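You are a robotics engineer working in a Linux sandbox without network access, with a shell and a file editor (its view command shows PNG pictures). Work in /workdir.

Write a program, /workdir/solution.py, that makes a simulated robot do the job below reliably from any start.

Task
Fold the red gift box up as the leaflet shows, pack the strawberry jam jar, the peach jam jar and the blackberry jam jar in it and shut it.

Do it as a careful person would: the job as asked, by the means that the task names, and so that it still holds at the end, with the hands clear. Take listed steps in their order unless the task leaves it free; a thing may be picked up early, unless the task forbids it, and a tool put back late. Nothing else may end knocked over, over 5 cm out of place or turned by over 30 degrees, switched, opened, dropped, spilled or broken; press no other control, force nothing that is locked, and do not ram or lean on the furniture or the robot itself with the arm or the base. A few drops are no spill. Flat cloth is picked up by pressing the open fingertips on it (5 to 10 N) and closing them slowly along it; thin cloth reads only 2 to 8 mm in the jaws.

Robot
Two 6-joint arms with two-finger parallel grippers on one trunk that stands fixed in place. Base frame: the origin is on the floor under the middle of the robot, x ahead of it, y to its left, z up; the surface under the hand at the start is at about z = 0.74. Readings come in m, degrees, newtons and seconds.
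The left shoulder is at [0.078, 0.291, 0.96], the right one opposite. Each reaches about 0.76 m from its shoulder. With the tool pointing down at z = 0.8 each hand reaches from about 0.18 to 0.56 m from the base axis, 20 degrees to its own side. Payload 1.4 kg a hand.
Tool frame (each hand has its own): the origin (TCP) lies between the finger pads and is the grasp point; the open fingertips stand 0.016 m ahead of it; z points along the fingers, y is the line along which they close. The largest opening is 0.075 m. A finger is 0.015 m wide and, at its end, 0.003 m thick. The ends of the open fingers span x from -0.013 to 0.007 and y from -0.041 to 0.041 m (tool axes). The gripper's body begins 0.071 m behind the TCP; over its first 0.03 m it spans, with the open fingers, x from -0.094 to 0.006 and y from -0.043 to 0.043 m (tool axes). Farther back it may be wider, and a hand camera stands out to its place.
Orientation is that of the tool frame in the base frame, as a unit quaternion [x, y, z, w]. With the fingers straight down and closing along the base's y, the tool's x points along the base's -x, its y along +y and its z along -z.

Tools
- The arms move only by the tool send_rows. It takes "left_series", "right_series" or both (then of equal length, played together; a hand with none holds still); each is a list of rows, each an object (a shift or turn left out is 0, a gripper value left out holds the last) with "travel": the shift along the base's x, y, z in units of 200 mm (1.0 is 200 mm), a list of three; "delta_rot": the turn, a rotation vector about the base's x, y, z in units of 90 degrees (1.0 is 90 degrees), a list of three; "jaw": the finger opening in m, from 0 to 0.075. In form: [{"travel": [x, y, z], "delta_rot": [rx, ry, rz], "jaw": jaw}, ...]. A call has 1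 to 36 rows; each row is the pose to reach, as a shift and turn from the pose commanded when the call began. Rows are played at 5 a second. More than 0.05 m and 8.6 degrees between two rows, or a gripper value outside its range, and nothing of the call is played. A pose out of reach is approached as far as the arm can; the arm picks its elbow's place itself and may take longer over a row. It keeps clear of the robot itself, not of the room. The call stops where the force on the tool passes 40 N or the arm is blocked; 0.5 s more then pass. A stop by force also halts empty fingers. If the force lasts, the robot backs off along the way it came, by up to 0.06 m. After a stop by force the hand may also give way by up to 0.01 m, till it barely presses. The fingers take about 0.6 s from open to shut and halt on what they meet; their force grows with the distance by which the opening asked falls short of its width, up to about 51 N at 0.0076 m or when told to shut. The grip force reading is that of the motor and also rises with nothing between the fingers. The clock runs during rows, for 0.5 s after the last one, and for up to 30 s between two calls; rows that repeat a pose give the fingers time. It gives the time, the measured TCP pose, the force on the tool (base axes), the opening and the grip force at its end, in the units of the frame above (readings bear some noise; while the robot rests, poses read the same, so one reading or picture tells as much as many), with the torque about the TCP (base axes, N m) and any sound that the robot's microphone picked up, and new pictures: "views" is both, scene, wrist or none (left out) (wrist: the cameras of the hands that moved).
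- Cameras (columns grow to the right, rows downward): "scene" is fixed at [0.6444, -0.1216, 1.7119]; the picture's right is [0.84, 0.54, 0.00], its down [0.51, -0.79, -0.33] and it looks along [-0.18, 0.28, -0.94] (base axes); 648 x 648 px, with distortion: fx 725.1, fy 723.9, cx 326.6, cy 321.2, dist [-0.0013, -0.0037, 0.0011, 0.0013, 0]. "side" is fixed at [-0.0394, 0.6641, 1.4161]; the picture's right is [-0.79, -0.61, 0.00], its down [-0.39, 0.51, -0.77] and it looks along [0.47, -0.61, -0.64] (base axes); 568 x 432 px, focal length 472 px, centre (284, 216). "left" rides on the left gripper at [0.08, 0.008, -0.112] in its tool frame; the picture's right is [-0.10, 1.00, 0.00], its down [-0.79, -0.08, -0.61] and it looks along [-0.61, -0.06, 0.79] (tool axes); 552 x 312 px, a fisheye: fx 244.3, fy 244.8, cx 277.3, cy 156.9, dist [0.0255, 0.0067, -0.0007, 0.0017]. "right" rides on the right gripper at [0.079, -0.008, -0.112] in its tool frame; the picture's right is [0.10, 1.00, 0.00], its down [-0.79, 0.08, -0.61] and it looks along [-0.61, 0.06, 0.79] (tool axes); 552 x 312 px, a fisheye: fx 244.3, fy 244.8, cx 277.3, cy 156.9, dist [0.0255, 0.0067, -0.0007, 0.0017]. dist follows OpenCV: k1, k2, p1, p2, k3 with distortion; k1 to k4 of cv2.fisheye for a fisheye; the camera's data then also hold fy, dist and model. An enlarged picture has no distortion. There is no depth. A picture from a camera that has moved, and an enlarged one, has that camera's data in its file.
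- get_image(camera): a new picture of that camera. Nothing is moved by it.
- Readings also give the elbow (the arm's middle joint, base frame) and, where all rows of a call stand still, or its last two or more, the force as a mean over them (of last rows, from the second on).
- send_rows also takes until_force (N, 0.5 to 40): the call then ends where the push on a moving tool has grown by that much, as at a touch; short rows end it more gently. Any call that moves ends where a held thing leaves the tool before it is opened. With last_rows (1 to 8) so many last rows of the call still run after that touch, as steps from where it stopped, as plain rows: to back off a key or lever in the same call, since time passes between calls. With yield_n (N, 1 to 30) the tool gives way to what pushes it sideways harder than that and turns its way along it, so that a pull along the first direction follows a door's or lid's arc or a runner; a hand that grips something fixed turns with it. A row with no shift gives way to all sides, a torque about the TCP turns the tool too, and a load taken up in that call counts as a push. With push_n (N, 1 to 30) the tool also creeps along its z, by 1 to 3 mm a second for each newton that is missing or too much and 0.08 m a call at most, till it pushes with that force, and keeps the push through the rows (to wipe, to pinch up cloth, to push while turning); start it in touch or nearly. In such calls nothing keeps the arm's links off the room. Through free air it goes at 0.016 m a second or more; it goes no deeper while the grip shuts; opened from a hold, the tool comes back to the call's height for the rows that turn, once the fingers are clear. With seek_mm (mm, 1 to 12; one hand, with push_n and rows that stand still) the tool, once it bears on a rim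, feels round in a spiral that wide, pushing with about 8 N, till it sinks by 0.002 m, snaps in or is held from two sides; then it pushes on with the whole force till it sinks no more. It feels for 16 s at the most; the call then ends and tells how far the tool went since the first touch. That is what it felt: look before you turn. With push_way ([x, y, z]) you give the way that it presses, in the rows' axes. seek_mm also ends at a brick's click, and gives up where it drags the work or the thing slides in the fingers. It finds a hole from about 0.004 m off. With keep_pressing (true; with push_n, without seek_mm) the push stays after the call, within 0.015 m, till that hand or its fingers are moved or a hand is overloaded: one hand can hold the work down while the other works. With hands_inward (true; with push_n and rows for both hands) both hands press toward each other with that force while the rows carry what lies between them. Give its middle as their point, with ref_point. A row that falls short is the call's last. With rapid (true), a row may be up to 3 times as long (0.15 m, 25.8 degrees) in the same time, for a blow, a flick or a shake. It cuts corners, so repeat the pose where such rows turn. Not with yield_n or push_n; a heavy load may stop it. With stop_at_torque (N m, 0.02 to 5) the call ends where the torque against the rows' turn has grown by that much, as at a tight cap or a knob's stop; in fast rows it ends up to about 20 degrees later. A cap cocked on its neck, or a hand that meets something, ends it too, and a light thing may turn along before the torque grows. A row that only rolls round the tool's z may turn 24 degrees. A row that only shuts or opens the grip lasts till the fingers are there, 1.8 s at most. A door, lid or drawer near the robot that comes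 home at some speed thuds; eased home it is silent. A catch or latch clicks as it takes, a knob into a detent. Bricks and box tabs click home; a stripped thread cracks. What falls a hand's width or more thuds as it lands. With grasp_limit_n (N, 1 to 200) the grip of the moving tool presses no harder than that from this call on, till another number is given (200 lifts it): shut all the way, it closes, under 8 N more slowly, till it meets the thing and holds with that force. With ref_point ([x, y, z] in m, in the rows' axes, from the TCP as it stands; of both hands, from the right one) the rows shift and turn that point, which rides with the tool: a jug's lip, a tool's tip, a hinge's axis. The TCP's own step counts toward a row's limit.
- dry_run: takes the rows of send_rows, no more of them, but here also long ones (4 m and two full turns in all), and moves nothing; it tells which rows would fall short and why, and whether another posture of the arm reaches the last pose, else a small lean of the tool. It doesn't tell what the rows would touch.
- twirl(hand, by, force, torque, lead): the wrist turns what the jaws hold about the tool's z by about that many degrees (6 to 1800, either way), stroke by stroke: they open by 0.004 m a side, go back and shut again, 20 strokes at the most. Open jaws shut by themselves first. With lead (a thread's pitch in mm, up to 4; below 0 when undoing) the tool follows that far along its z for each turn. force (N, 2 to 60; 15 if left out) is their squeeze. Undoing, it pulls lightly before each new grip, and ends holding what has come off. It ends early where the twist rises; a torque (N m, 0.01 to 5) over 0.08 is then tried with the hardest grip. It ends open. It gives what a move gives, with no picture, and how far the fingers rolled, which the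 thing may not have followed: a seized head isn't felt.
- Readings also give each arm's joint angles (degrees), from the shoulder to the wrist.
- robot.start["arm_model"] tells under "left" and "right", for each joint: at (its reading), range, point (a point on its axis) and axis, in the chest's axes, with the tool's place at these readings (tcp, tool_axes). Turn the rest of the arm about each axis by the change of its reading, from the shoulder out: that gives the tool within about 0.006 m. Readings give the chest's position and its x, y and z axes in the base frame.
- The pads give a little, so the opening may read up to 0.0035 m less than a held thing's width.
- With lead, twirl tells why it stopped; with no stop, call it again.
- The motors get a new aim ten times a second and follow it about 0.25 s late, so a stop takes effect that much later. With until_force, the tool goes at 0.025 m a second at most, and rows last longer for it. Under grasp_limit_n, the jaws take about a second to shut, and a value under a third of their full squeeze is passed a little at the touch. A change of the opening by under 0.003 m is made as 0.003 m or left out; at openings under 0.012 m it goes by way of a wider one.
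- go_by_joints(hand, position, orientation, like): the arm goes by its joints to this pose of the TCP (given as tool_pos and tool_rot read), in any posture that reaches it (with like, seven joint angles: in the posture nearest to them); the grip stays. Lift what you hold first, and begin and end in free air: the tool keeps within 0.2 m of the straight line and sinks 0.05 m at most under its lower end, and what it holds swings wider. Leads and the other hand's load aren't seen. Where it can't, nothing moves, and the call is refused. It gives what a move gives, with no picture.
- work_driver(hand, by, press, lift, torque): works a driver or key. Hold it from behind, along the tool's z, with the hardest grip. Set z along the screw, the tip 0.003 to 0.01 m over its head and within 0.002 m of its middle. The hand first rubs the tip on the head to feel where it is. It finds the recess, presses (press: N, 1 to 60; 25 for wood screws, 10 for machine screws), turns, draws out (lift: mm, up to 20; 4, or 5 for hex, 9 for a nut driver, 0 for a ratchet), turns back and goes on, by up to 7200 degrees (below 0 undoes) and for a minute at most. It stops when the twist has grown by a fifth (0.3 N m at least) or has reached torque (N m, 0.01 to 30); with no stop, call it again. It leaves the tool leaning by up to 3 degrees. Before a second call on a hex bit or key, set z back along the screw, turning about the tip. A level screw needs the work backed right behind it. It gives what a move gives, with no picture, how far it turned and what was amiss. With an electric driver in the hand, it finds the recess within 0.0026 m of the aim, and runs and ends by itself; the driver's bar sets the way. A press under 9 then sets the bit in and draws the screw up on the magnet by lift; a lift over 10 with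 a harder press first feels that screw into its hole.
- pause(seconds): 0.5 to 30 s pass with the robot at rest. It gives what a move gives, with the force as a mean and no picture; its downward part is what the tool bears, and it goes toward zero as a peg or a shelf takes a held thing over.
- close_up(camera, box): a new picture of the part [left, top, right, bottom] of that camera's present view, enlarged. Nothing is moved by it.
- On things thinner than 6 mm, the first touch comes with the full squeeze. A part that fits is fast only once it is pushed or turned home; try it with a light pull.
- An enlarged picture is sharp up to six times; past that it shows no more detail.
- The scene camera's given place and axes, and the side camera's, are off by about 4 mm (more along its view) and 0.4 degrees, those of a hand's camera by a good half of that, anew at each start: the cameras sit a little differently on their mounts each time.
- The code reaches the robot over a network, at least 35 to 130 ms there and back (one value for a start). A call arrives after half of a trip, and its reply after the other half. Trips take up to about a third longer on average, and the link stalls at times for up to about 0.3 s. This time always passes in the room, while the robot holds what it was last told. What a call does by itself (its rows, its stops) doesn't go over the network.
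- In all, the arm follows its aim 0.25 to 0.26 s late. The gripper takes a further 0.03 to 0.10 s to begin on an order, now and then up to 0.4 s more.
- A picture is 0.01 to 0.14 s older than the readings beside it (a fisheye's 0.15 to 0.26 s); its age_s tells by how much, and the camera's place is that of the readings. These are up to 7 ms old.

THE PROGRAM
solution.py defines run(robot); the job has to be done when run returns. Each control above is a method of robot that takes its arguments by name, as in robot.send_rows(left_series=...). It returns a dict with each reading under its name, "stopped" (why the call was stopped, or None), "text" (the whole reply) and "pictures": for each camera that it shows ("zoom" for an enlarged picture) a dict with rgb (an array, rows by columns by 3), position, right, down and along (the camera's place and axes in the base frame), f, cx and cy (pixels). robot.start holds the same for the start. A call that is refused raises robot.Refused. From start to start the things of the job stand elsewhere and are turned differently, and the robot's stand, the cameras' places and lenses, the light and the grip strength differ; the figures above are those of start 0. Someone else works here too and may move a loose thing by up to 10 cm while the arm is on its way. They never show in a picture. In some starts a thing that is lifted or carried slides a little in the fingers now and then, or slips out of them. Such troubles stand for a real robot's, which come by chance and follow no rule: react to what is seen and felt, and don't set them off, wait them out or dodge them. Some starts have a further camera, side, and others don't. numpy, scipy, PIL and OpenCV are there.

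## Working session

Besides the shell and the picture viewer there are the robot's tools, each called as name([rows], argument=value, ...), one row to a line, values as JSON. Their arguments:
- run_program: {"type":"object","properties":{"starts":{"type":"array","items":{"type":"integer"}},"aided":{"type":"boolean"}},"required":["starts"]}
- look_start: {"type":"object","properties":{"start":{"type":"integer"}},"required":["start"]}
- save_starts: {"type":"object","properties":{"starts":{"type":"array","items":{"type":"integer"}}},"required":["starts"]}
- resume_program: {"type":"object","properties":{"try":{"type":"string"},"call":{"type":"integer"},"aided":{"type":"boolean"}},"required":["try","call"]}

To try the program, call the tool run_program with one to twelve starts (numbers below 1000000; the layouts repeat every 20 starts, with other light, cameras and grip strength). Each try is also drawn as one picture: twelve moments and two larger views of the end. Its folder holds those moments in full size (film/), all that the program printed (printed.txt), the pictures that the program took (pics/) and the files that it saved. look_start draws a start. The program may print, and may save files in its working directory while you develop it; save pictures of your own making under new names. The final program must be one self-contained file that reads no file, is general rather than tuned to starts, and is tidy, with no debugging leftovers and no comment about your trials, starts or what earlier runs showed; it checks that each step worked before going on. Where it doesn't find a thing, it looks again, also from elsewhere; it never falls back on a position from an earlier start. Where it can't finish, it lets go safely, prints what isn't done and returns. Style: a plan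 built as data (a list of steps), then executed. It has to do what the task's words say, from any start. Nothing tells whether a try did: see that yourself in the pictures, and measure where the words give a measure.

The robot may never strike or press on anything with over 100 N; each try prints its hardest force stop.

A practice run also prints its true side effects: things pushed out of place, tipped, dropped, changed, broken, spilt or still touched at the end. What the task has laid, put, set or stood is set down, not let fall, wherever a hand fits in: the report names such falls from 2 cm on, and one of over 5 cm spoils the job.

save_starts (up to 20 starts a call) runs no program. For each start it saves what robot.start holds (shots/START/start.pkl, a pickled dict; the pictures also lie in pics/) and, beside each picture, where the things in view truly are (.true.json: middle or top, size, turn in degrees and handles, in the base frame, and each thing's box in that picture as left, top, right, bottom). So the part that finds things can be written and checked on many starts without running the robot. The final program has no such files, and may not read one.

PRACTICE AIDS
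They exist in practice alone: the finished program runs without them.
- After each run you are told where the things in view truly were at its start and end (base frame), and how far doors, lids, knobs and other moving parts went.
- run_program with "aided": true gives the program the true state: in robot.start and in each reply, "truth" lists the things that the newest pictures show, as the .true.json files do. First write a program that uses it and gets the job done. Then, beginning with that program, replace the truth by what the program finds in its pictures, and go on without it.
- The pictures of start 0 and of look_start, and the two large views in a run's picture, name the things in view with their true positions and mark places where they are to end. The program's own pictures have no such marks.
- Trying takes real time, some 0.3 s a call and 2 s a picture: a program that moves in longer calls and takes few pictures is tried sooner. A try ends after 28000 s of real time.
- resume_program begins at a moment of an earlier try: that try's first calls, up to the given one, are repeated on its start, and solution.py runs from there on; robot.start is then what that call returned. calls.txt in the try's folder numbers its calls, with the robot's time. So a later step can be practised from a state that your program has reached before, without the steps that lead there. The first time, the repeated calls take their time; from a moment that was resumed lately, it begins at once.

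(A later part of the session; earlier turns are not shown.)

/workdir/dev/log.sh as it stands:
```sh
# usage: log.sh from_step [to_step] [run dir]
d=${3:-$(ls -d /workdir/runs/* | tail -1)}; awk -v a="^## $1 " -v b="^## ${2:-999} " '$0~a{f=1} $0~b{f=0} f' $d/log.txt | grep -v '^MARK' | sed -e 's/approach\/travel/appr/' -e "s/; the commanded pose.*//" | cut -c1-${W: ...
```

run_program(starts=[10,16,17,7], aided=true)

```text
start 10: the program crashed; ended at 28 s after 17 calls; force stops 0; side effects: none; picture: runs/083_start10/film.png
truly, at the start (base frame, m): red gift box middle [0.349, 0.135, 0.741], turned -94.0 degrees; strawberry jam jar middle [0.284, -0.252, 0.761], turned -77.0 degrees; red gift box inside top [0.353, 0.135, 0.743], turned -94.0 degrees; peach jam jar middle [0.357, -0.235, 0.761], turned -77.0 degrees; blackberry jam jar middle [0.43, -0.218, 0.761], turned -77.0 degrees; tasting jar tray middle [0.357, -0.235, 0.746], turned -77.0 degrees; red gift box front wall middle [0.274, 0.14, 0.741], turned to 0.0 degrees (shut 90.0, open 0.0); red gift box right front ear middle [0.268, 0.033, 0.741], turned to -0.0 degrees (shut 90.0, open 0.0); red gift box right outer wall middle [0.341, 0.015, 0.741], turned to -0.0 degrees (shut 90.0, open 0.0); red gift box right inner wall middle [0.336, -0.049, 0.741], turned to -0.0 degrees (shut 90.0, open 0.0); red gift box back wall middle [0.425, 0.13, 0.741], turned to -0.0 degrees (shut 90.0, open 0.0); red gift box right wall top middle [0.338, -0.017, 0.741], turned to -0.0 degrees (shut 90.0, open 0.0); red gift box right back ear middle [0.415, 0.022, 0.741], turned to 0.0 degrees (shut 90.0, open 0.0); red gift box left front ear middle [0.283, 0.247, 0.741], turned to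 -0.0 degrees (shut 90.0, open 0.0); red gift box left outer wall middle [0.358, 0.255, 0.741], turned to -0.0 degrees (shut 90.0, open 0.0); red gift box left back ear middle [0.43, 0.237, 0.741], turned to 0.0 degrees (shut 90.0, open 0.0)
truly, at the end (base frame, m): red gift box middle [0.349, 0.135, 0.741], turned -94.0 degrees; strawberry jam jar middle [0.284, -0.252, 0.761], turned -77.0 degrees; red gift box inside top [0.353, 0.135, 0.743], turned -94.0 degrees; peach jam jar middle [0.357, -0.235, 0.761], turned -77.0 degrees; blackberry jam jar middle [0.43, -0.218, 0.761], turned -77.0 degrees; red gift box left inner wall middle [0.362, 0.318, 0.741], turned to -0.0 degrees (shut 90.0, open 0.0); red gift box left wall top middle [0.36, 0.287, 0.741], turned to -0.0 degrees (shut 90.0, open 0.0); red gift box left front ear middle [0.283, 0.247, 0.741], turned to -0.0 degrees (shut 90.0, open 0.0); red gift box left outer wall middle [0.358, 0.255, 0.741], turned to -0.0 degrees (shut 90.0, open 0.0); tasting jar tray middle [0.357, -0.235, 0.746], turned -77.0 degrees; washing basket middle [0.6, -0.51, 0.79], turned -90.0 degrees; green t-shirt middle [0.603, -0.501, 0.776], its own corners (two of the hem, then the upper outer ends) [[0.524, -0.505, 0.745], [0.596, -0.497, 0.745], [0.652, -0.599, 0.745], [0.548, -0.424, 0.745]], the middle of its top edge [0.687, -0.524, 0.749], 20% lying open; red gift box left back ear middle [0.43, 0.237, 0.741], turned to 0.0 degrees (shut 90.0, open 0.0)
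truly, parts that move: red gift box front wall turns from 90 (shut) to 0 (open) degrees: 0 at the start, 0 to 0 on the way, 0 at the end; red gift box right front ear turns from 90 (shut) to 0 (open) degrees: -0 at the start, -0 to -0 on the way, -0 at the end; red gift box right outer wall turns from 90 (shut) to 0 (open) degrees: -0 at the start, -0 to -0 on the way, -0 at the end; red gift box right inner wall turns from 90 (shut) to 0 (open) degrees: -0 at the start, -0 to -0 on the way, -0 at the end; red gift box back wall turns from 90 (shut) to 0 (open) degrees: -0 at the start, -0 to -0 on the way, -0 at the end; red gift box right wall top turns from 90 (shut) to 0 (open) degrees: -0 at the start, -0 to -0 on the way, -0 at the end; red gift box right back ear turns from 90 (shut) to 0 (open) degrees: 0 at the start, 0 to 0 on the way, 0 at the end; red gift box left front ear turns from 90 (shut) to 0 (open) degrees: -0 at the start, -0 to -0 on the way, -0 at the end
~~~~~^^^^^^^^^^^^^^^^^^^^^^^^^^^^^^^^^
  File "solution.py", line 927, in expect
    raise Trouble(otherwise)
<run_path>.Trouble: the box is not in sight

During handling of the above exception, another exception occurred:

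Traceback (most recent call last):
  File "solution.py", line 2115, in go
    if left:=work_through(job,PLAN[k]): job.robot.say('GIVE UP'); return give_up(job,left[:1])
             ~~~~~~~~~~~~^^^^^^^^^^^^^
  File "solution.py", line 2009, in work_through
    perform(job, stage[left[0]])
    ~~~~~~~^^^^^^^^^^^^^^^^^^^^^
  File "solution.py", line 2109, in perform
    _perform(job,step._replace(action=action))
    ~~~~~~~~^^^^^^^^^^^^^^^^^^^^^^^^^^^^^^^^^^
  File "solution.py", line 1992, in perform
    step.action(job, *step.arguments)
    ~~~~~~~~~~~^^^^^^^^^^^^^^^^^^^^^^
  File "solution.py", line 2108, in action
    import traceback; where='/'.join(f'{f.name}' for f in traceback.extract_tb(t.__traceback__)[1:]); spy.say('TROUBLE',t,where); snap(job,'trouble'); raise
                                                                                                                                  ~~~~^^^^^^^^^^^^^^^
  File "solution.py", line 2122, in snap
    u=v.project(apply(job.B,[0,20,50]))[0]; w=half*v.picture['f']/norm(v.T[:3,3]-job.B[:3,3]); size=np.array(rgb.shape[1::-1])-1
                ~~~~~^^^^^^^^^^^^^^^^^
  File "solution.py", line 74, in apply
    return np.asarray(points, float) @ T[:3, :3].T + T[:3, 3]
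                                       ~^^^^^^^^
TypeError: 'NoneType' object is not subscriptable

During handling of the above exception, another exception occurred:

Traceback (most recent call last):
  File "solution.py", line 2146, in run
    go(Job(Spy(robot)))
    ~~^^^^^^^^^^^^^^^^^
  File "solution.py", line 2118, in go
    finally: snap(job,'end',half=130)
             ~~~~^^^^^^^^^^^^^^^^^^^^
  File "solution.py", line 2122, in snap
    u=v.project(apply(job.B,[0,20,50]))[0]; w=half*v.picture['f']/norm(v.T[:3,3]-job.B[:3,3]); size=np.array(rgb.shape[1::-1])-1
                ~~~~~^^^^^^^^^^^^^^^^^
  File "solution.py", line 74, in apply
    return np.asarray(points, float) @ T[:3, :3].T + T[:3, 3]
                                       ~^^^^^^^^
TypeError: 'NoneType' object is not subscriptable

start 16: the program ran to its end; ended at 994 s after 593 calls; force stops 0; side effects: none; picture: runs/083_start16/film.png
truly, at the start (base frame, m): red gift box middle [0.472, 0.194, 0.741], turned -76.0 degrees; strawberry jam jar middle [0.463, -0.161, 0.761], turned -98.0 degrees; red gift box inside top [0.476, 0.195, 0.743], turned -76.0 degrees; peach jam jar middle [0.538, -0.172, 0.761], turned -98.0 degrees; blackberry jam jar middle [0.612, -0.182, 0.761], turned -98.0 degrees; red gift box front wall middle [0.399, 0.176, 0.741], turned to 0.0 degrees (shut 90.0, open 0.0); red gift box left front ear middle [0.375, 0.28, 0.741], turned to -0.0 degrees (shut 90.0, open 0.0); red gift box right front ear middle [0.426, 0.072, 0.741], turned to -0.0 degrees (shut 90.0, open 0.0); red gift box left outer wall middle [0.444, 0.31, 0.741], turned to -0.0 degrees (shut 90.0, open 0.0); red gift box right outer wall middle [0.501, 0.077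, 0.741], turned to -0.0 degrees (shut 90.0, open 0.0); red gift box left wall top middle [0.436, 0.342, 0.741], turned to -0.0 degrees (shut 90.0, open 0.0); red gift box back wall middle [0.546, 0.212, 0.741], turned to -0.0 degrees (shut 90.0, open 0.0); red gift box right wall top middle [0.509, 0.046, 0.741], turned to -0.0 degrees (shut 90.0, open 0.0); red gift box left inner wall middle [0.428, 0.372, 0.741], turned to -0.0 degrees (shut 90.0, open 0.0); red gift box left back ear middle [0.518, 0.316, 0.741], turned to 0.0 degrees (shut 90.0, open 0.0); red gift box right inner wall middle [0.516, 0.015, 0.741], turned to -0.0 degrees (shut 90.0, open 0.0)
truly, at the end (base frame, m): red gift box middle [0.381, 0.136, 0.741], turned -82.0 degrees; strawberry jam jar middle [0.46, -0.149, 0.761], turned -99.0 degrees; red gift box inside top [0.385, 0.137, 0.743], turned -82.0 degrees; peach jam jar middle [0.538, -0.172, 0.761], turned -98.0 degrees; blackberry jam jar middle [0.612, -0.182, 0.761], turned -98.0 degrees; red gift box left lid wing middle [0.41, 0.242, 0.844], turned to -1.2 degrees (shut 90.0, open 0.0); red gift box left wall top middle [0.368, 0.223, 0.8], turned to 78.9 degrees (shut 90.0, open 0.0); red gift box left front ear middle [0.342, 0.219, 0.769], turned to 89.4 degrees (shut 90.0, open 0.0); red gift box left outer wall middle [0.368, 0.226, 0.771], turned to 89.6 degrees (shut 90.0, open 0.0); red gift box left inner wall middle [0.369, 0.219, 0.773], turned to 100.2 degrees (shut 90.0, open 0.0); red gift box left back ear middle [0.394, 0.227, 0.769], turned to 89.4 degrees (shut 90.0, open 0.0); red gift box tuck flap middle [0.411, 0.141, 0.912], turned to 20.3 degrees (shut 90.0, open 0.0)
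truly, parts that move: red gift box front wall turns from 90 (shut) to 0 (open) degrees: 0 at the start, 0 to 147.9 on the way, 89.9 at the end; red gift box left front ear turns from 90 (shut) to 0 (open) degrees: -0 at the start, -23.8 to 172 on the way, 89.4 at the end; red gift box right front ear turns from 90 (shut) to 0 (open) degrees: -0 at the start, -23.8 to 172 on the way, 89.4 at the end; red gift box left outer wall turns from 90 (shut) to 0 (open) degrees: -0 at the start, -1 to 90.5 on the way, 89.6 at the end; red gift box right outer wall turns from 90 (shut) to 0 (open) degrees: -0 at the start, -0.2 to 90.5 on the way, 89.6 at the end; red gift box left wall top turns from 90 (shut) to 0 (open) degrees: -0 at the start, -2.1 to 100.2 on the way, 78.9 at the end; red gift box back wall turns from 90 (shut) to 0 (open) degrees: -0 at the start, -0.1 to 138.8 on the way, 90.6 at the end; red gift box right wall top turns from 90 (shut) to 0 (open) degrees: -0 at the start, -2 to 98.5 on the way, 80.7 at the end
Could not move the box to where the hands can work on it: the box did not get to where it is wanted.
Could not lift the front wall off the table: out of the left arm's reach.
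Could not fold the back wall up: stopped in row 9 (right hand): the arm was blocked (hand on something outside); the commanded pose is now the measured one.
Could not roll the right side wall in and lock it: the right fingers shut to 12.3 mm.
Could not stand the strawberry jam jar in the box: the box is not as it was left.
Could not stand the strawberry jam jar in the box: right hand out of reach, approached as far as the arm can.
Could not stand the strawberry jam jar in the box: right hand out of reach, approached as far as the arm can.
Could not stand the strawberry jam jar in the box: right hand out of reach, approached as far as the arm can.
Could not stand the strawberry jam jar in the box: right hand out of reach, approached as far as the arm can.
Not done: move the box to where the hands can work on it.

start 17: the program ran to its end; ended at 1305 s after 726 calls; force stops 0; side effects: none; picture: runs/083_start17/film.png
truly, at the start (base frame, m): red gift box middle [0.286, 0.102, 0.741], turned -108.0 degrees; strawberry jam jar middle [0.226, -0.198, 0.761], turned -96.0 degrees; red gift box inside top [0.29, 0.101, 0.743], turned -108.0 degrees; peach jam jar middle [0.3, -0.206, 0.761], turned -96.0 degrees; blackberry jam jar middle [0.375, -0.215, 0.761], turned -96.0 degrees; red gift box right outer wall middle [0.249, -0.012, 0.741], turned to -0.0 degrees (shut 90.0, open 0.0); red gift box right front ear middle [0.183, 0.022, 0.741], turned to -0.0 degrees (shut 90.0, open 0.0); red gift box front wall middle [0.214, 0.125, 0.741], turned to 0.0 degrees (shut 90.0, open 0.0); red gift box right back ear middle [0.324, -0.023, 0.741], turned to 0.0 degrees (shut 90.0, open 0.0); red gift box right wall top middle [0.24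, -0.043, 0.741], turned to -0.0 degrees (shut 90.0, open 0.0); red gift box back wall middle [0.358, 0.079, 0.741], turned to -0.0 degrees (shut 90.0, open 0.0); tasting jar tray middle [0.3, -0.206, 0.746], turned -96.0 degrees; red gift box right inner wall middle [0.23, -0.073, 0.741], turned to -0.0 degrees (shut 90.0, open 0.0); red gift box right lid wing middle [0.398, -0.039, 0.741], turned to 0.0 degrees (shut 90.0, open 0.0); red gift box lid middle [0.428, 0.057, 0.741], turned to -0.0 degrees (shut 90.0, open 0.0); red gift box left outer wall middle [0.322, 0.217, 0.741], turned to -0.0 degrees (shut 90.0, open 0.0)
truly, at the end (base frame, m): red gift box middle [0.429, 0.216, 0.741], turned -91.0 degrees; strawberry jam jar middle [0.226, -0.198, 0.761], turned -96.0 degrees; red gift box inside top [0.433, 0.215, 0.743], turned -91.0 degrees; peach jam jar middle [0.3, -0.206, 0.761], turned -96.0 degrees; blackberry jam jar middle [0.375, -0.215, 0.761], turned -96.0 degrees; red gift box left wall top middle [0.43, 0.303, 0.8], turned to 84.7 degrees (shut 90.0, open 0.0); red gift box left lid wing middle [0.476, 0.315, 0.844], turned to -1.3 degrees (shut 90.0, open 0.0); red gift box left front ear middle [0.404, 0.304, 0.769], turned to 89.4 degrees (shut 90.0, open 0.0); red gift box left outer wall middle [0.43, 0.307, 0.771], turned to 89.5 degrees (shut 90.0, open 0.0); green t-shirt middle [0.553, -0.501, 0.776], its own corners (two of the hem, then the upper outer ends) [[0.474, -0.505, 0.745], [0.546, -0.497, 0.745], [0.602, -0.599, 0.745], [0.498, -0.424, 0.745]], the middle of its top edge [0.637, -0.524, 0.749], 20% lying open; washing basket middle [0.55, -0.51, 0.79], turned -90.0 degrees; red gift box left inner wall middle [0.43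, 0.299, 0.772], turned to 94.6 degrees (shut 90.0, open 0.0); red gift box left back ear middle [0.456, 0.303, 0.768], turned to 89.4 degrees (shut 90.0, open 0.0); tasting jar tray middle [0.3, -0.206, 0.746], turned -96.0 degrees; red gift box tuck flap middle [0.469, 0.215, 0.914], turned to 12.3 degrees (shut 90.0, open 0.0); red gift box front wall middle [0.382, 0.216, 0.77], turned to 89.8 degrees (shut 90.0, open 0.0)
truly, parts that move: red gift box right outer wall turns from 90 (shut) to 0 (open) degrees: -0 at the start, -0.2 to 65.2 on the way, 16.9 at the end; red gift box right front ear turns from 90 (shut) to 0 (open) degrees: -0 at the start, -27.1 to 172 on the way, 89 at the end; red gift box front wall turns from 90 (shut) to 0 (open) degrees: 0 at the start, -0.1 to 149.4 on the way, 89.8 at the end; red gift box right back ear turns from 90 (shut) to 0 (open) degrees: 0 at the start, -5.2 to 166.2 on the way, 87.2 at the end; red gift box right wall top turns from 90 (shut) to 0 (open) degrees: -0 at the start, -2.4 to 96.4 on the way, 48.9 at the end; red gift box back wall turns from 90 (shut) to 0 (open) degrees: -0 at the start, -0.1 to 138.7 on the way, 91.3 at the end; red gift box right inner wall turns from 90 (shut) to 0 (open) degrees: -0 at the start, -0 to 57.2 on the way, 21.3 at the end; red gift box right lid wing turns from 90 (shut) to 0 (open) degrees: 0 at the start, 0 to 0.4 on the way, 0.2 at the end
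Could not roll the left side wall in and lock it: the tab did not click.
Could not roll the left side wall in and lock it: the tab did not click.
Could not roll the left side wall in and lock it: the tab did not click.
Could not roll the left side wall in and lock it: the tab did not click.
Could not roll the left side wall in and lock it: the tab did not click.
Not done: roll the left side wall in and lock it.

start 7: the program ran to its end; ended at 411 s after 250 calls; force stops 0; side effects: none; picture: runs/083_start7/film.png
truly, at the start (base frame, m): red gift box middle [0.313, 0.168, 0.741], turned -142.0 degrees; strawberry jam jar middle [0.318, -0.261, 0.761], turned -91.0 degrees; red gift box inside top [0.315, 0.165, 0.743], turned -142.0 degrees; peach jam jar middle [0.393, -0.263, 0.761], turned -91.0 degrees; blackberry jam jar middle [0.468, -0.264, 0.761], turned -91.0 degrees; tasting jar tray middle [0.393, -0.263, 0.746], turned -91.0 degrees; red gift box right back ear middle [0.273, 0.044, 0.741], turned to 0.0 degrees (shut 90.0, open 0.0); red gift box right outer wall middle [0.218, 0.095, 0.741], turned to -0.0 degrees (shut 90.0, open 0.0); red gift box right wall top middle [0.192, 0.075, 0.741], turned to -0.0 degrees (shut 90.0, open 0.0); red gift box right lid wing middle [0.325, -0.011, 0.741], turned to 0.0 degrees (shut 90.0, open 0.0); red gift box right inner wall middle [0.168, 0.056, 0.741], turned to -0.0 degrees (shut 90.0, open 0.0); red gift box back wall middle [0.359, 0.108, 0.741], turned to -0.0 degrees (shut 90.0, open 0.0); red gift box right front ear middle [0.183, 0.161, 0.741], turned to -0.0 degrees (shut 90.0, open 0.0); red gift box lid middle [0.404, 0.05, 0.741], turned to -0.0 degrees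 (shut 90.0, open 0.0); red gift box front wall middle [0.267, 0.227, 0.741], turned to 0.0 degrees (shut 90.0, open 0.0); red gift box tuck flap middle [0.447, -0.006, 0.741], turned to -0.0 degrees (shut 90.0, open 0.0)
truly, at the end (base frame, m): red gift box middle [0.393, 0.162, 0.742], turned -27.0 degrees; strawberry jam jar middle [0.318, -0.261, 0.761], turned -91.0 degrees; red gift box inside top [0.395, 0.165, 0.743], turned -27.0 degrees; peach jam jar middle [0.393, -0.263, 0.761], turned -91.0 degrees; blackberry jam jar middle [0.468, -0.264, 0.761], turned -91.0 degrees; red gift box left lid wing middle [0.371, 0.34, 0.742], turned to 0.4 degrees (shut 90.0, open 0.0); red gift box left back ear middle [0.331, 0.276, 0.742], turned to 0.4 degrees (shut 90.0, open 0.0); red gift box left inner wall middle [0.229, 0.245, 0.742], turned to 0.0 degrees (shut 90.0, open 0.0); red gift box tuck flap middle [0.492, 0.355, 0.753], turned to 26.5 degrees (shut 90.0, open 0.0); tasting jar tray middle [0.393, -0.263, 0.746], turned -91.0 degrees; red gift box left wall top middle [0.257, 0.231, 0.742], turned to -0.0 degrees (shut 90.0, open 0.0); red gift box left outer wall middle [0.286, 0.216, 0.742], turned to 0.3 degrees (shut 90.0, open 0.0); red gift box lid middle [0.461, 0.295, 0.742], turned to 0.0 degrees (shut 90.0, open 0.0); washing basket middle [0.6, -0.51, 0.79], turned -90.0 degrees; green t-shirt middle [0.603, -0.501, 0.776], its own corners (two of the hem, then the upper outer ends) [[0.524, -0.505, 0.745], [0.596, -0.497, 0.745], [0.652, -0.599, 0.745], [0.548, -0.424, 0.745]], the middle of its top edge [0.687, -0.524, 0.749], 20% lying open; red gift box back wall middle [0.427, 0.229, 0.741], turned to 0.0 degrees (shut 90.0, open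 0.0)
truly, parts that move: red gift box right back ear turns from 90 (shut) to 0 (open) degrees: 0 at the start, 0 to 0.7 on the way, 0.6 at the end; red gift box right outer wall turns from 90 (shut) to 0 (open) degrees: -0 at the start, -0 to 0.7 on the way, 0.1 at the end; red gift box right wall top turns from 90 (shut) to 0 (open) degrees: -0 at the start, -0 to -0 on the way, -0 at the end; red gift box right lid wing turns from 90 (shut) to 0 (open) degrees: 0 at the start, 0 to 0.5 on the way, 0.5 at the end; red gift box right inner wall turns from 90 (shut) to 0 (open) degrees: -0 at the start, -0 to -0 on the way, 0 at the end; red gift box back wall turns from 90 (shut) to 0 (open) degrees: -0 at the start, -0.1 to 0.7 on the way, 0 at the end; red gift box right front ear turns from 90 (shut) to 0 (open) degrees: -0 at the start, -26.2 to 0.1 on the way, -12.1 at the end; red gift box lid turns from 90 (shut) to 0 (open) degrees: -0 at the start, -0.1 to 0.1 on the way, 0 at the end
Could not fold the back wall up: stopped in row 9 (right hand): the arm was blocked (hand on something outside); the commanded pose is now the measured one.
Could not fold the back wall up: stopped in row 9 (right hand): the arm was blocked (hand on something outside); the commanded pose is now the measured one.
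Could not fold the back wall up: stopped in row 9 (right hand): the arm was blocked (hand on something outside); the commanded pose is now the measured one.
Could not fold the back wall up: stopped in row 9 (right hand): the arm was blocked (hand on something outside); the commanded pose is now the measured one.
Could not fold the back wall up: stopped in row 9 (right hand): the arm was blocked (hand on something outside); the commanded pose is now the measured one.
Not done: fold the back wall up.
```

```bash
cd /workdir; cat runs/083_start10/log.txt | cut -c1-200; ls runs/083_start10 runs/083_start10/pics; W=170 sh dev/log.sh 2 3 runs/083_start7 | head -50
```

```text
## 0 find the blank and the jars False
1 4s action/survey
4 10s views_all_round/travel
7 16s views_all_round/travel
10 21s views_all_round/travel
13 27s views_all_round/travel
TROUBLE the box is not in sight survey/look/look/expect
runs/083_start10:
calls.txt
film
film.png
log.txt
pics
printed.txt
solution.py

runs/083_start10/pics:
000_left.json
000_left.png
000_right.json
000_right.png
000_scene.json
000_scene.png
000_side.json
000_side.png
002_scene.json
002_scene.png
003_zoom.json
003_zoom.png
006_left.json
006_left.png
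007_zoom.json
007_zoom.png
010_scene.json
010_scene.png
011_zoom.json
011_zoom.png
014_right.json
014_right.png
015_zoom.json
015_zoom.png
018_scene.json
018_scene.png
019_zoom.json
019_zoom.png
020_scene.json
020_scene.png
021_scene.json
021_scene.png
## 2 move the box to where the hands can work on it [389. 224.  -4.]
156 281s bring/carry l(34,-54,37) e(-0,-0,-0) g2.7 S30 front=78 box 3,-65,-20,1,0
157 283s let_go/release l(37,-54,38) e(1,-1,0) g27.8 box 2,-1,-0,1,0
158 284s bring/let_go l(14,-63,85) e(2,-0,-1) g27.8 box 2,-1,-0,1,0
## 2 lift the tuck flap off the table [387. 158. -24.]
162 289s appr l(7,222,58) e(-2,1,-0) g61.7
165 292s action/lift_flap l(7,223,8) e(-1,2,-1) g61.7
166 294s action/lift_flap l(6,222,2) e(-3,1,0) g61.5
167 301s action/lift_flap l(5,219,2) e(-2,1,-0) g51.5 S4 box 0,3,-0,1,0
168 302s action/lift_flap l(5,219,2) e(-2,1,-0) g50.0 S12 box 0,3,-0,1,0
169 303s action/lift_flap l(5,220,3) e(-3,1,-1) g50.0 S13 tuck=3 box 0,3,-0,1,0
170 304s action/lift_flap l(4,220,5) e(-4,1,-1) g49.8 S12 tuck=8 box 0,3,-0,1,0
171 305s action/lift_flap l(4,220,8) e(-4,1,-2) g49.8 S12 tuck=13 box 0,3,-0,1,0
172 306s action/lift_flap l(5,219,11) e(-3,1,-1) g49.5 S10 tuck=20 box 0,3,-0,1,0
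173 308s action/lift_flap l(5,217,16) e(-3,1,-1) g48.5 S12 tuck=30 box 0,3,-0,1,0
174 310s action/lift_flap l(5,214,20) e(-3,1,-2) g48.3 S12 tuck=42 box 0,3,-0,1,0
175 311s action/lift_flap l(4,209,25) e(-3,1,-1) g48.0 S10 tuck=57 box 0,3,-0,1,0
   !! {'stopped': 'stopped in row 6 (left hand): the held thing left the tool
177 316s action/lift_flap l(3,207,26) e(-5,-2,-2) g0.0 tuck=27 box 0,3,-0,1,0
177 316s action/lift_flap l(3,207,26) e(-5,-2,-2) g0.0 box 0,3,-0,1,0
178 317s action/lift_flap l(3,211,37) e(-4,2,9) g75.0 box 1,2,-0,1,0
179 320s action/lift_flap l(13,240,103) e(6,5,4) g75.0 box 1,2,-0,1,0
   LOOK 181 [-0.7  0.5 -0. ] 0.59 calls 2
## 2 fold the back wall up [388. 161. -24.]
184 334s appr r(83,13,79) e(3,6,4) g0.0
187 336s action/raise_back r(80,9,11) e(1,2,1) g0.0 front=76
   !! {'stopped': 'stopped in row 9 (right hand): the arm was blocked (hand on something outside)
188 340s action/raise_back r(80,7,3) e(0,0,0) g0.0 front=70
TROUBLE stopped in row 9 (right hand): the arm was blocked (hand on something outside)
   !! {'stops so far': 1}
191 343s recover/let_go r(80,-62,89) e(-2,-4,-6) g0.0 box -1,-2,-1,0,0
UNFINISHED {'front': 70, 'tuck': 26}
   !! {'stops so far': 1}
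## 2 fold the back wall up [387. 160. -25.]
   !! {'stops so far': 1}
   !! {'stops so far': 1}
196 347s appr r(81,7,75) e(-0,-1,-1) g0.0
   !! {'stops so far': 1}
199 350s action/raise_back r(81,8,8) e(1,0,-2) g0.0
   !! {'stopped': 'stopped in row 9 (right hand): the arm was blocked (hand on something outside)
200 353s action/raise_back r(81,7,2) e(0,0,0) g0.0
TROUBLE stopped in row 9 (right hand): the arm was blocked (hand on something outside)
   !! {'stops so far': 2}
203 356s recover/let_go r(80,-59,89) e(-2,-2,-5) g0.0 box -0,-3,-1,1,0
UNFINISHED {'front': 70, 'tuck': 26}
   !! {'stops so far': 2}
## 2 fold the back wall up [385. 158. -26.]
   !! {'stops so far': 2}
   !! {'stops so far': 2}
208 360s appr r(79,7,75) e(-1,-1,-1) g0.0
```

```bash
cd /workdir && grep -n "^##\|TROUBLE\|UNFIN\|click\|LOOK\|LID" runs/083_start17/log.txt | cut -c1-150 | head -90
```

```text
1:## 0 find the blank and the jars False
3:   LID strawberry 550 radial [-1.5  0.5  0.5]
4:   LID strawberry 45 None [-2.   1.5  0.5]
5:   LID peach 550 radial [-0.5  1.7  0.5]
6:   LID peach 45 None [-1.5  0.7  0.5]
7:   LID blackberry 550 radial [-2.6  0.3  0.5]
8:   LID blackberry 45 None [-2.6  0.8  0.5]
9:## 0 calibrate the right arm [ 275.   93. -108.]
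10:## 0 calibrate the left arm [ 275.   93. -108.]
12:## 1 move the box to where the hands can work on it [ 275.   93. -108.]
52:   LOOK 117 [ 0.9 -0.9 -0.2] 0.64 calls 2
54:## 1 lift the front wall off the table [327. 203.  -7.]
72:## 1 fold the front wall up [327. 203.  -6.]
93:## 2 move the box to where the hands can work on it [335. 203.  -6.]
98:## 2 lift the tuck flap off the table [346. 161. -14.]
114:   LOOK 191 [ 1.1 -0.6 -0.2] 0.79 tuck:0+5 calls 2
115:UNFINISHED {'front': 78, 'tuck': 5}
117:## 2 lift the tuck flap off the table [349. 169. -14.]
136:   LOOK 214 [ 1.  -0.7 -0.2] 0.57 calls 2
138:## 2 fold the back wall up [350. 171. -14.]
154:## 3 move the box to where the hands can work on it [350. 171. -14.]
159:## 3 lift the right side flap off the table [386. 209. -89.]
175:   LOOK 259 [ 1.4  0.4 -0.2] 0.61 calls 2
177:## 3 lift the left side flap off the table [387. 205. -89.]
194:   LOOK 280 [ 0.8  0.8 -0.7] 0.66 calls 2
196:## 3 fold the right back ear in [387. 209. -89.]
209:## 3 fold the right front ear in [387. 208. -89.]
214:   LOOK 307 [ 1.8  0.4 -0.7] 0.65 calls 2
216:## 3 crease the right side flap [388. 209. -88.]
231:   LOOK 329 [ 1.7  1.  -0.2] 0.63 outerR:19+8 calls 5
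233:## 4 move the box to where the hands can work on it [388. 210. -88.]
239:## 4 fold the left back ear in [392. 205. -81.]
252:   LOOK 354 [1.6 0.6 0.1] 0.65 calls 2
254:## 4 fold the left front ear in [395. 205. -82.]
259:   LOOK 363 [ 1.6  0.7 -0.5] 0.73 outerR:19-6 calls 2
261:## 4 crease the left side flap [396. 203. -82.]
276:## 5 roll the left side wall in and lock it [397. 202. -83.]
293:   LOOK 402 [ 0.7  0.4 -0.2] 0.78 innerL:114-24 front earR:89+6 topL:66+24 calls 2
324:TROUBLE the tab did not click build_side/lock_side
330:   LOOK 441 [ 1.4  1.2 -0.7] 0.65 innerL:67+82 front earL:89+5 outerL:52+47 topL:51+38 calls 2
331:UNFINISHED {'front': 86, 'tuck': 20, 'back': 74, 'lid': 1, 'innerR': 19, 'innerL': 150, 'back earR': 87, 'front earR': 89, 'outerR': 17, 'topR': 5
333:## 5 roll the left side wall in and lock it [392. 203. -82.]
336:   LOOK 446 [ 2.   1.  -0.6] 0.76 topL:51+33 calls 2
344:   LOOK 455 [ 1.1  0.8 -0.5] 0.76 innerL:67+107 front earL:89+5 outerL:52+49 topL:51+29 calls 2
360:   LOOK 472 [ 0.5  0.8 -1. ] 0.79 innerL:112-22 front earR:89+5 front earL:90+5 topL:68+22 calls 2
388:   !! {'heard': 'click'}
392:TROUBLE the tab did not click build_side/lock_side
398:   LOOK 511 [ 1.5  1.1 -0.7] 0.76 front earL:89+5 calls 2
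399:UNFINISHED {'front': 89, 'tuck': 16, 'back': 91, 'lid': 2, 'innerR': 19, 'innerL': 90, 'back earR': 87, 'front earR': 90, 'outerR': 17, 'topR': 53
401:## 5 roll the left side wall in and lock it [398. 206. -86.]
404:   LOOK 516 [ 1.9  0.7 -0.6] 0.62 calls 2
411:   LOOK 524 [ 1.7  0.6 -0.1] 0.79 front earL:89+5 calls 2
427:   LOOK 541 [ 1.8  1.2 -0.2] 0.77 back earR:87+5 front earR:89+10 front earL:89+5 outerL:90+5 calls 2
458:TROUBLE the tab did not click build_side/lock_side
464:   LOOK 580 [ 1.7  1.4 -1. ] 0.74 front earL:89+5 calls 2
465:UNFINISHED {'front': 90, 'tuck': 3, 'back': 92, 'lid': -3, 'innerR': 20, 'innerL': 90, 'back earR': 88, 'front earR': 90, 'outerR': 16, 'topR': 53
467:## 5 roll the left side wall in and lock it [407. 204. -89.]
470:   LOOK 585 [ 2.3  1.  -0.9] 0.64 tuck:13-10 back earR:87+5 calls 2
476:   LOOK 592 [ 2.6  1.1 -0.6] 0.79 back earR:87+5 front earL:89+5 calls 2
492:   LOOK 609 [ 1.2 -0.5 -1.2] 0.78 front earL:89+5 outerL:90+6 calls 2
523:TROUBLE the tab did not click build_side/lock_side
529:   LOOK 648 [ 2.5  0.7 -0.4] 0.71 front earL:89+5 calls 2
530:UNFINISHED {'front': 90, 'tuck': 3, 'back': 91, 'lid': -2, 'innerR': 19, 'innerL': 90, 'back earR': 89, 'front earR': 90, 'outerR': 17, 'topR': 53
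532:## 5 roll the left side wall in and lock it [409. 205. -89.]
535:   LOOK 653 [ 2.9  0.8 -0.4] 0.62 tuck:12-9 back earR:87+6 calls 2
544:   LOOK 663 [ 2.5  0.9 -1. ] 0.76 back earR:87+6 front earL:89+5 calls 2
560:   LOOK 680 [ 1.4  1.  -0.8] 0.77 front earL:89+5 calls 2
591:TROUBLE the tab did not click build_side/lock_side
597:   LOOK 719 [ 1.9  0.4 -0.7] 0.75 front earL:89+5 calls 2
598:UNFINISHED {'front': 90, 'tuck': 11, 'back': 91, 'lid': 0, 'innerR': 17, 'innerL': 90, 'back earR': 88, 'front earR': 89, 'outerR': 17, 'topR': 53
601:   LOOK 722 [ 1.5  0.3 -0.7] 0.76 front earL:89+5 calls 2
```

```bash
cd /workdir && sed -n '276,398p' runs/083_start17/log.txt | grep -v "stops so far" | cut -c1-165
```

```text
## 5 roll the left side wall in and lock it [397. 202. -83.]
383 720s approach/travel l(-130,-24,100) e(-2,0,-0) g74.8
386 723s build_side/roll_side l(-113,-7,25) e(1,-2,-1) g74.8
387 726s build_side/roll_side l(-78,-4,81) e(0,1,-4) g74.8 outerL=84
388 728s build_side/roll_side l(-80,-9,64) e(3,-4,-2) g46.2 outerL=90 backearL=89
389 731s build_side/roll_side l(-70,-7,53) e(2,-3,-2) g46.2 innerL=29 topL=66 backearL=90
390 733s build_side/roll_side l(-69,-7,45) e(2,-2,-2) g43.2 innerL=38 topL=77
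391 734s build_side/roll_side l(-76,-6,37) e(1,-1,2) g28.6 innerL=59 topL=85 backearL=89
392 736s build_side/roll_side l(-81,-3,30) e(1,2,0) g18.9 innerL=75 topL=88 frontearL=90
393 738s roll_side/squeeze_side l(-86,-2,31) e(-1,2,5) g9.7 S58 innerL=108 topL=72
394 740s roll_side/squeeze_side l(-86,-2,31) e(2,3,3) g8.4 S58 front=91 innerL=114 topL=66
395 741s squeeze_side/pinch l(-86,-2,31) e(2,3,3) g8.9 S9
396 743s build_side/roll_side l(-85,-2,31) e(2,3,3) g8.9 S10
397 744s let_go/release r(51,-45,32) e(2,1,-0) g2.4 S58
398 746s let_go/release r(52,-46,30) e(3,0,-2) g27.3
399 747s approach/let_go r(79,-46,76) e(1,-1,-3) g27.3 frontearR=89
400 751s approach/travel r(89,13,93) e(1,-1,2) g27.3
   LOOK 402 [ 0.7  0.4 -0.2] 0.78 innerL:114-24 front earR:89+6 topL:66+24 calls 2
403 753s build_side/hold_ear r(87,18,78) e(0,-1,-0) g27.3
404 755s build_side/hold_ear r(86,45,40) e(-2,0,0) g27.3
405 757s hold_ear/pinch r(88,46,40) e(-1,1,0) g1.9 backearR=90 box -2,-0,0,1,0
406 760s build_side/hold_ear r(87,31,36) e(-2,-0,-0) g1.9 box -2,-1,0,0,0
407 761s hold_ear/release r(88,31,37) e(1,0,1) g1.9 box -2,-1,0,1,0
408 763s hold_ear/release r(88,32,37) e(0,0,1) g27.0 backearR=87 innerL=113 topL=67 box -2,-1,0,1,0
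409 765s build_side/hold_ear r(88,31,37) e(-2,-4,1) g27.0 box -2,-0,0,1,0
410 767s hold_ear/pinch r(88,30,37) e(-1,-4,0) g1.9 backearR=90 box -2,-0,0,0,0
411 770s build_side/hold_ear r(87,22,32) e(-2,-1,2) g1.9 box -2,-0,0,1,0
412 772s build_side/lock_side l(-85,-2,30) e(1,2,3) g9.2 S7 box -2,-0,0,0,0
413 773s build_side/lock_side l(-85,-1,28) e(1,3,1) g9.2 S7 innerL=112 topL=68 frontearL=90 box -2,-0,0,0,0
414 775s build_side/lock_side l(-85,-2,26) e(1,2,-1) g9.2 S8 box -2,-0,0,0,0
415 776s build_side/lock_side l(-84,-3,25) e(2,1,-3) g9.2 S8 box -2,-0,0,0,0
416 779s lock_side/squeeze_side l(-85,-2,28) e(-1,1,1) g9.2 S58 innerL=108 topL=72 box -1,-0,1,3,1
417 780s lock_side/squeeze_side l(-86,-3,24) e(-0,-1,-3) g8.4 S58 innerL=112 topL=68 box -2,-2,0,1,0
418 782s squeeze_side/pinch l(-85,-2,25) e(-1,-1,-3) g8.9 S10 box -3,-2,1,1,1
419 784s build_side/lock_side l(-85,-3,24) e(1,-4,-4) g9.2 S7 box -2,-4,1,0,0
420 786s build_side/lock_side l(-84,-2,24) e(1,-4,-3) g9.2 S6 box -2,-4,1,0,0
421 787s build_side/lock_side l(-84,-3,24) e(2,-4,-4) g9.2 S6 box -1,-4,1,0,0
422 789s build_side/lock_side l(-85,-4,22) e(2,-5,-6) g9.2 S7 box -1,-4,1,0,0
423 791s lock_side/squeeze_side l(-85,-4,24) e(-2,-4,-3) g8.9 S58 r(-1,-2,2) backearR=92 innerL=108 topL=72 box -1,-3,1,2,1
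424 793s lock_side/squeeze_side l(-86,-4,22) e(-1,-5,-6) g8.4 S59 backearR=90 innerL=112 topL=68 box -3,-4,1,1,1
425 794s squeeze_side/pinch l(-86,-3,22) e(-1,-4,-6) g9.2 S10 box -3,-4,1,1,1
426 796s build_side/lock_side l(-86,-3,21) e(-0,-7,-7) g9.2 S6 box -2,-5,2,1,0
427 798s build_side/lock_side l(-85,-2,21) e(0,-7,-6) g9.2 S7 box -2,-6,2,0,0
428 800s build_side/lock_side l(-85,-2,21) e(0,-6,-6) g9.2 S7 box -2,-6,2,0,0
429 801s build_side/lock_side l(-85,-3,20) e(1,-8,-7) g9.2 S7 innerL=110 topL=70 box -2,-6,2,0,0
430 804s lock_side/squeeze_side l(-85,-4,23) e(-2,-7,-4) g8.9 S58 r(-2,-2,2) backearR=92 innerL=107 topL=73 box -1,-5,2,3,1
431 805s lock_side/squeeze_side l(-86,-4,22) e(-2,-6,-6) g8.4 S58 backearR=91 innerL=110 topL=70 box -3,-5,1,2,1
432 807s squeeze_side/pinch l(-85,-4,22) e(-2,-6,-6) g9.2 S10 box -4,-5,1,2,1
TROUBLE the tab did not click build_side/lock_side
435 809s let_go/release l(-80,-7,26) e(2,-0,-2) g34.0 backearR=87 outerL=88 innerL=88 topL=67 box -6,-1,-2,0,0
436 810s recover/let_go l(-84,-24,76) e(1,1,1) g34.0 backearR=90 outerL=52 innerL=67 topL=51 wingL=-2 box -3,-5,1,0,0
437 812s let_go/release r(88,21,33) e(-0,-1,1) g1.9 box -3,-5,1,1,0
438 813s let_go/release r(88,23,34) e(-1,-0,2) g27.0 backearR=87 backearL=88 box -3,-6,1,0,0
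439 815s recover/let_go r(87,-19,65) e(-1,1,-2) g27.0 front=86 box -3,-6,1,0,0
   LOOK 441 [ 1.4  1.2 -0.7] 0.65 innerL:67+82 front earL:89+5 outerL:52+47 topL:51+38 calls 2
UNFINISHED {'front': 86, 'tuck': 20, 'back': 74, 'lid': 1, 'innerR': 19, 'innerL': 150, 'back earR': 87, 'front earR': 89, 'outerR': 17, 'topR': 53, 'back earL': 89,
MARK  442 817.3
## 5 roll the left side wall in and lock it [392. 203. -82.]
443 820s clamp_front/travel l(-217,15,150) e(-4,0,-1) g34.0 back=73 lid=2
444 825s approach/travel r(77,-52,95) e(-0,0,0) g30.0
   LOOK 446 [ 2.   1.  -0.6] 0.76 topL:51+33 calls 2
447 828s clamp_front/take r(71,-48,66) e(0,3,2) g30.0 box -2,-1,1,0,0
448 829s take/settle r(71,-48,65) e(0,3,2) g30.0 box -2,-1,1,0,0
449 830s take/settle r(72,-50,62) e(0,1,-1) g30.0 box -2,-1,1,0,0
450 832s clamp_front/take r(54,-46,36) e(1,2,2) g30.0 box -2,-1,1,0,0
451 834s take/pinch r(49,-49,38) e(-3,6,4) g2.7 S29 outerR=18 back=71 box 0,7,-0,1,0
452 836s build_side/clamp_front r(48,-48,38) e(-4,5,4) g2.7 S58 front=89 box 0,7,-0,0,0
453 839s approach/travel l(-129,-31,99) e(2,1,-1) g75.1 box 0,7,-0,1,0
   LOOK 455 [ 1.1  0.8 -0.5] 0.76 innerL:67+107 front earL:89+5 outerL:52+49 topL:51+29 calls 2
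456 843s build_side/roll_side l(-98,-16,39) e(16,-13,11) g75.1 r(-3,-5,-1) outerL=75 innerL=72 topL=46 frontearL=102 backearL=149
457 846s build_side/roll_side l(-77,-5,82) e(2,-2,-3) g75.1 outerL=87 innerL=68 topL=49 frontearL=89 backearL=88
458 848s build_side/roll_side l(-81,-7,63) e(3,-4,-4) g46.4 outerL=89 frontearL=92 backearL=89
459 851s build_side/roll_side l(-72,-7,52) e(1,-3,-3) g46.4 outerL=87
460 853s build_side/roll_side l(-73,-7,44) e(-1,-4,-3) g42.7 outerL=84 innerL=71 topL=54
461 855s build_side/roll_side l(-79,-7,34) e(-0,-4,-1) g29.2 outerL=87 innerL=85 topL=66 frontearL=89
462 856s build_side/roll_side l(-82,-4,30) e(1,-1,0) g18.4 outerL=89 innerL=94 topL=72
463 858s roll_side/squeeze_side l(-86,-4,30) e(-1,-0,3) g9.5 S58 r(-1,-2,1) outerL=90 innerL=107 topL=73 backearL=90
464 860s roll_side/squeeze_side l(-87,-6,31) e(2,-0,3) g8.4 S58 front=90 innerL=112 topL=68
465 861s squeeze_side/pinch l(-87,-4,30) e(2,0,3) g8.9 S10
466 863s build_side/roll_side l(-86,-4,31) e(3,-0,3) g8.9 S10
467 864s let_go/release r(49,-46,38) e(2,2,-0) g2.7 S58
468 866s let_go/release r(46,-45,40) e(-1,3,3) g27.5
469 867s approach/let_go r(75,-48,83) e(-2,-1,-1) g27.5
470 871s approach/travel r(89,13,92) e(0,-1,0) g27.5
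   LOOK 472 [ 0.5  0.8 -1. ] 0.79 innerL:112-22 front earR:89+5 front earL:90+5 topL:68+22 calls 2
473 874s build_side/hold_ear r(90,12,75) e(2,-1,-1) g27.5
474 876s build_side/hold_ear r(85,37,40) e(-3,0,3) g27.5
475 878s hold_ear/pinch r(89,37,39) e(-1,1,2) g1.9 backearR=90 innerL=112 topL=68 box -3,-1,1,1,0
476 880s build_side/hold_ear r(87,27,36) e(-1,0,5) g1.9 box -1,-3,-0,0,0
477 882s hold_ear/release r(87,29,38) e(1,0,1) g1.9 box -1,-3,-1,1,0
478 883s hold_ear/release r(87,29,39) e(-1,1,3) g27.0 backearR=87 box -1,-3,-0,1,0
479 885s build_side/hold_ear r(84,35,38) e(-4,-2,2) g27.0 box -2,-2,-0,1,0
480 887s hold_ear/pinch r(89,33,38) e(-1,-1,2) g1.9 backearR=90 box -3,-1,1,1,0
481 890s build_side/hold_ear r(87,24,35) e(-3,2,5) g1.9 backearR=89 box -3,-1,1,1,0
482 892s build_side/lock_side l(-85,-3,30) e(0,-0,2) g9.2 S6 box -3,-1,1,0,0
483 894s build_side/lock_side l(-85,-2,28) e(0,0,0) g9.2 S6 box -3,-1,1,0,0
484 895s build_side/lock_side l(-84,-5,26) e(2,-1,-1) g9.2 S7 box -3,-1,-0,0,0
485 897s build_side/lock_side l(-84,-4,22) e(1,-2,-5) g9.2 S7 box -3,-2,1,0,0
486 899s lock_side/squeeze_side l(-85,-7,25) e(-2,-2,-2) g9.2 S58 backearR=90 innerL=108 topL=72 box -2,-1,-0,3,1
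487 901s lock_side/squeeze_side l(-86,-5,23) e(-1,-4,-5) g8.4 S58 innerL=112 topL=69 box -3,-3,1,2,1
488 902s squeeze_side/pinch l(-86,-5,23) e(-1,-4,-5) g9.2 S10 box -3,-3,1,2,1
489 904s build_side/lock_side l(-85,-6,22) e(-0,-7,-5) g9.2 S7 box -3,-4,1,1,0
490 906s build_side/lock_side l(-85,-6,22) e(0,-7,-6) g9.2 S6 box -3,-5,1,0,0
491 908s build_side/lock_side l(-84,-6,22) e(1,-7,-6) g9.2 S6 innerL=111 box -3,-5,1,0,0
492 909s build_side/lock_side l(-84,-7,20) e(1,-8,-8) g9.2 S7 innerL=110 topL=70 box -3,-5,1,0,0
493 912s lock_side/squeeze_side l(-86,-7,22) e(-2,-8,-5) g8.9 S58 r(-2,-2,2) backearR=91 innerL=106 topL=74 box -1,-5,1,3,1
494 913s lock_side/squeeze_side l(-85,-7,21) e(-3,-9,-6) g8.4 S58 backearR=90 innerL=110 topL=71 box -5,-5,1,2,1
495 915s squeeze_side/pinch l(-85,-7,22) e(-3,-9,-6) g9.2 S10 box -5,-5,1,2,1
496 917s build_side/lock_side l(-85,-6,20) e(-1,-11,-8) g9.2 S6 box -4,-7,2,1,0
497 918s build_side/lock_side l(-86,-6,19) e(-1,-12,-9) g9.2 S6 box -3,-8,2,0,0
498 920s build_side/lock_side l(-85,-5,19) e(-1,-11,-9) g9.2 S7 innerL=104 topL=76 box -3,-8,2,0,0
499 922s build_side/lock_side l(-85,-7,18) e(-1,-12,-9) g9.2 S7 r(-3,-1,1) innerL=103 topL=78 box -3,-8,2,0,0
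   !! {'heard': 'click'}
500 924s lock_side/squeeze_side l(-86,-7,22) e(-3,-10,-5) g8.9 S58 r(-3,-2,2) backearR=92 innerL=100 topL=81 box -2,-7,1,3,2
501 926s lock_side/squeeze_side l(-85,-7,20) e(-2,-10,-8) g8.4 S58 r(-3,0,1) backearR=90 innerL=102 topL=78 box -4,-6,1,2,1
502 927s squeeze_side/pinch l(-86,-7,21) e(-2,-9,-7) g9.2 S11 box -4,-6,1,2,1
TROUBLE the tab did not click build_side/lock_side
505 929s let_go/release l(-82,-6,27) e(-1,1,-0) g34.3 backearR=87 outerL=90 innerL=101 box -6,-1,-2,1,0
506 931s recover/let_go l(-80,-29,76) e(1,5,1) g34.3 box -6,-1,-2,1,0
507 932s let_go/release r(89,25,36) e(-0,-1,1) g1.9 box -6,-1,-2,1,0
508 934s let_go/release r(89,26,36) e(-1,-0,1) g27.0 box -6,-1,-2,0,0
509 935s recover/let_go r(91,-17,65) e(-0,0,-3) g27.0 box -6,-1,-2,0,0
   LOOK 511 [ 1.5  1.1 -0.7] 0.76 front earL:89+5 calls 2
```

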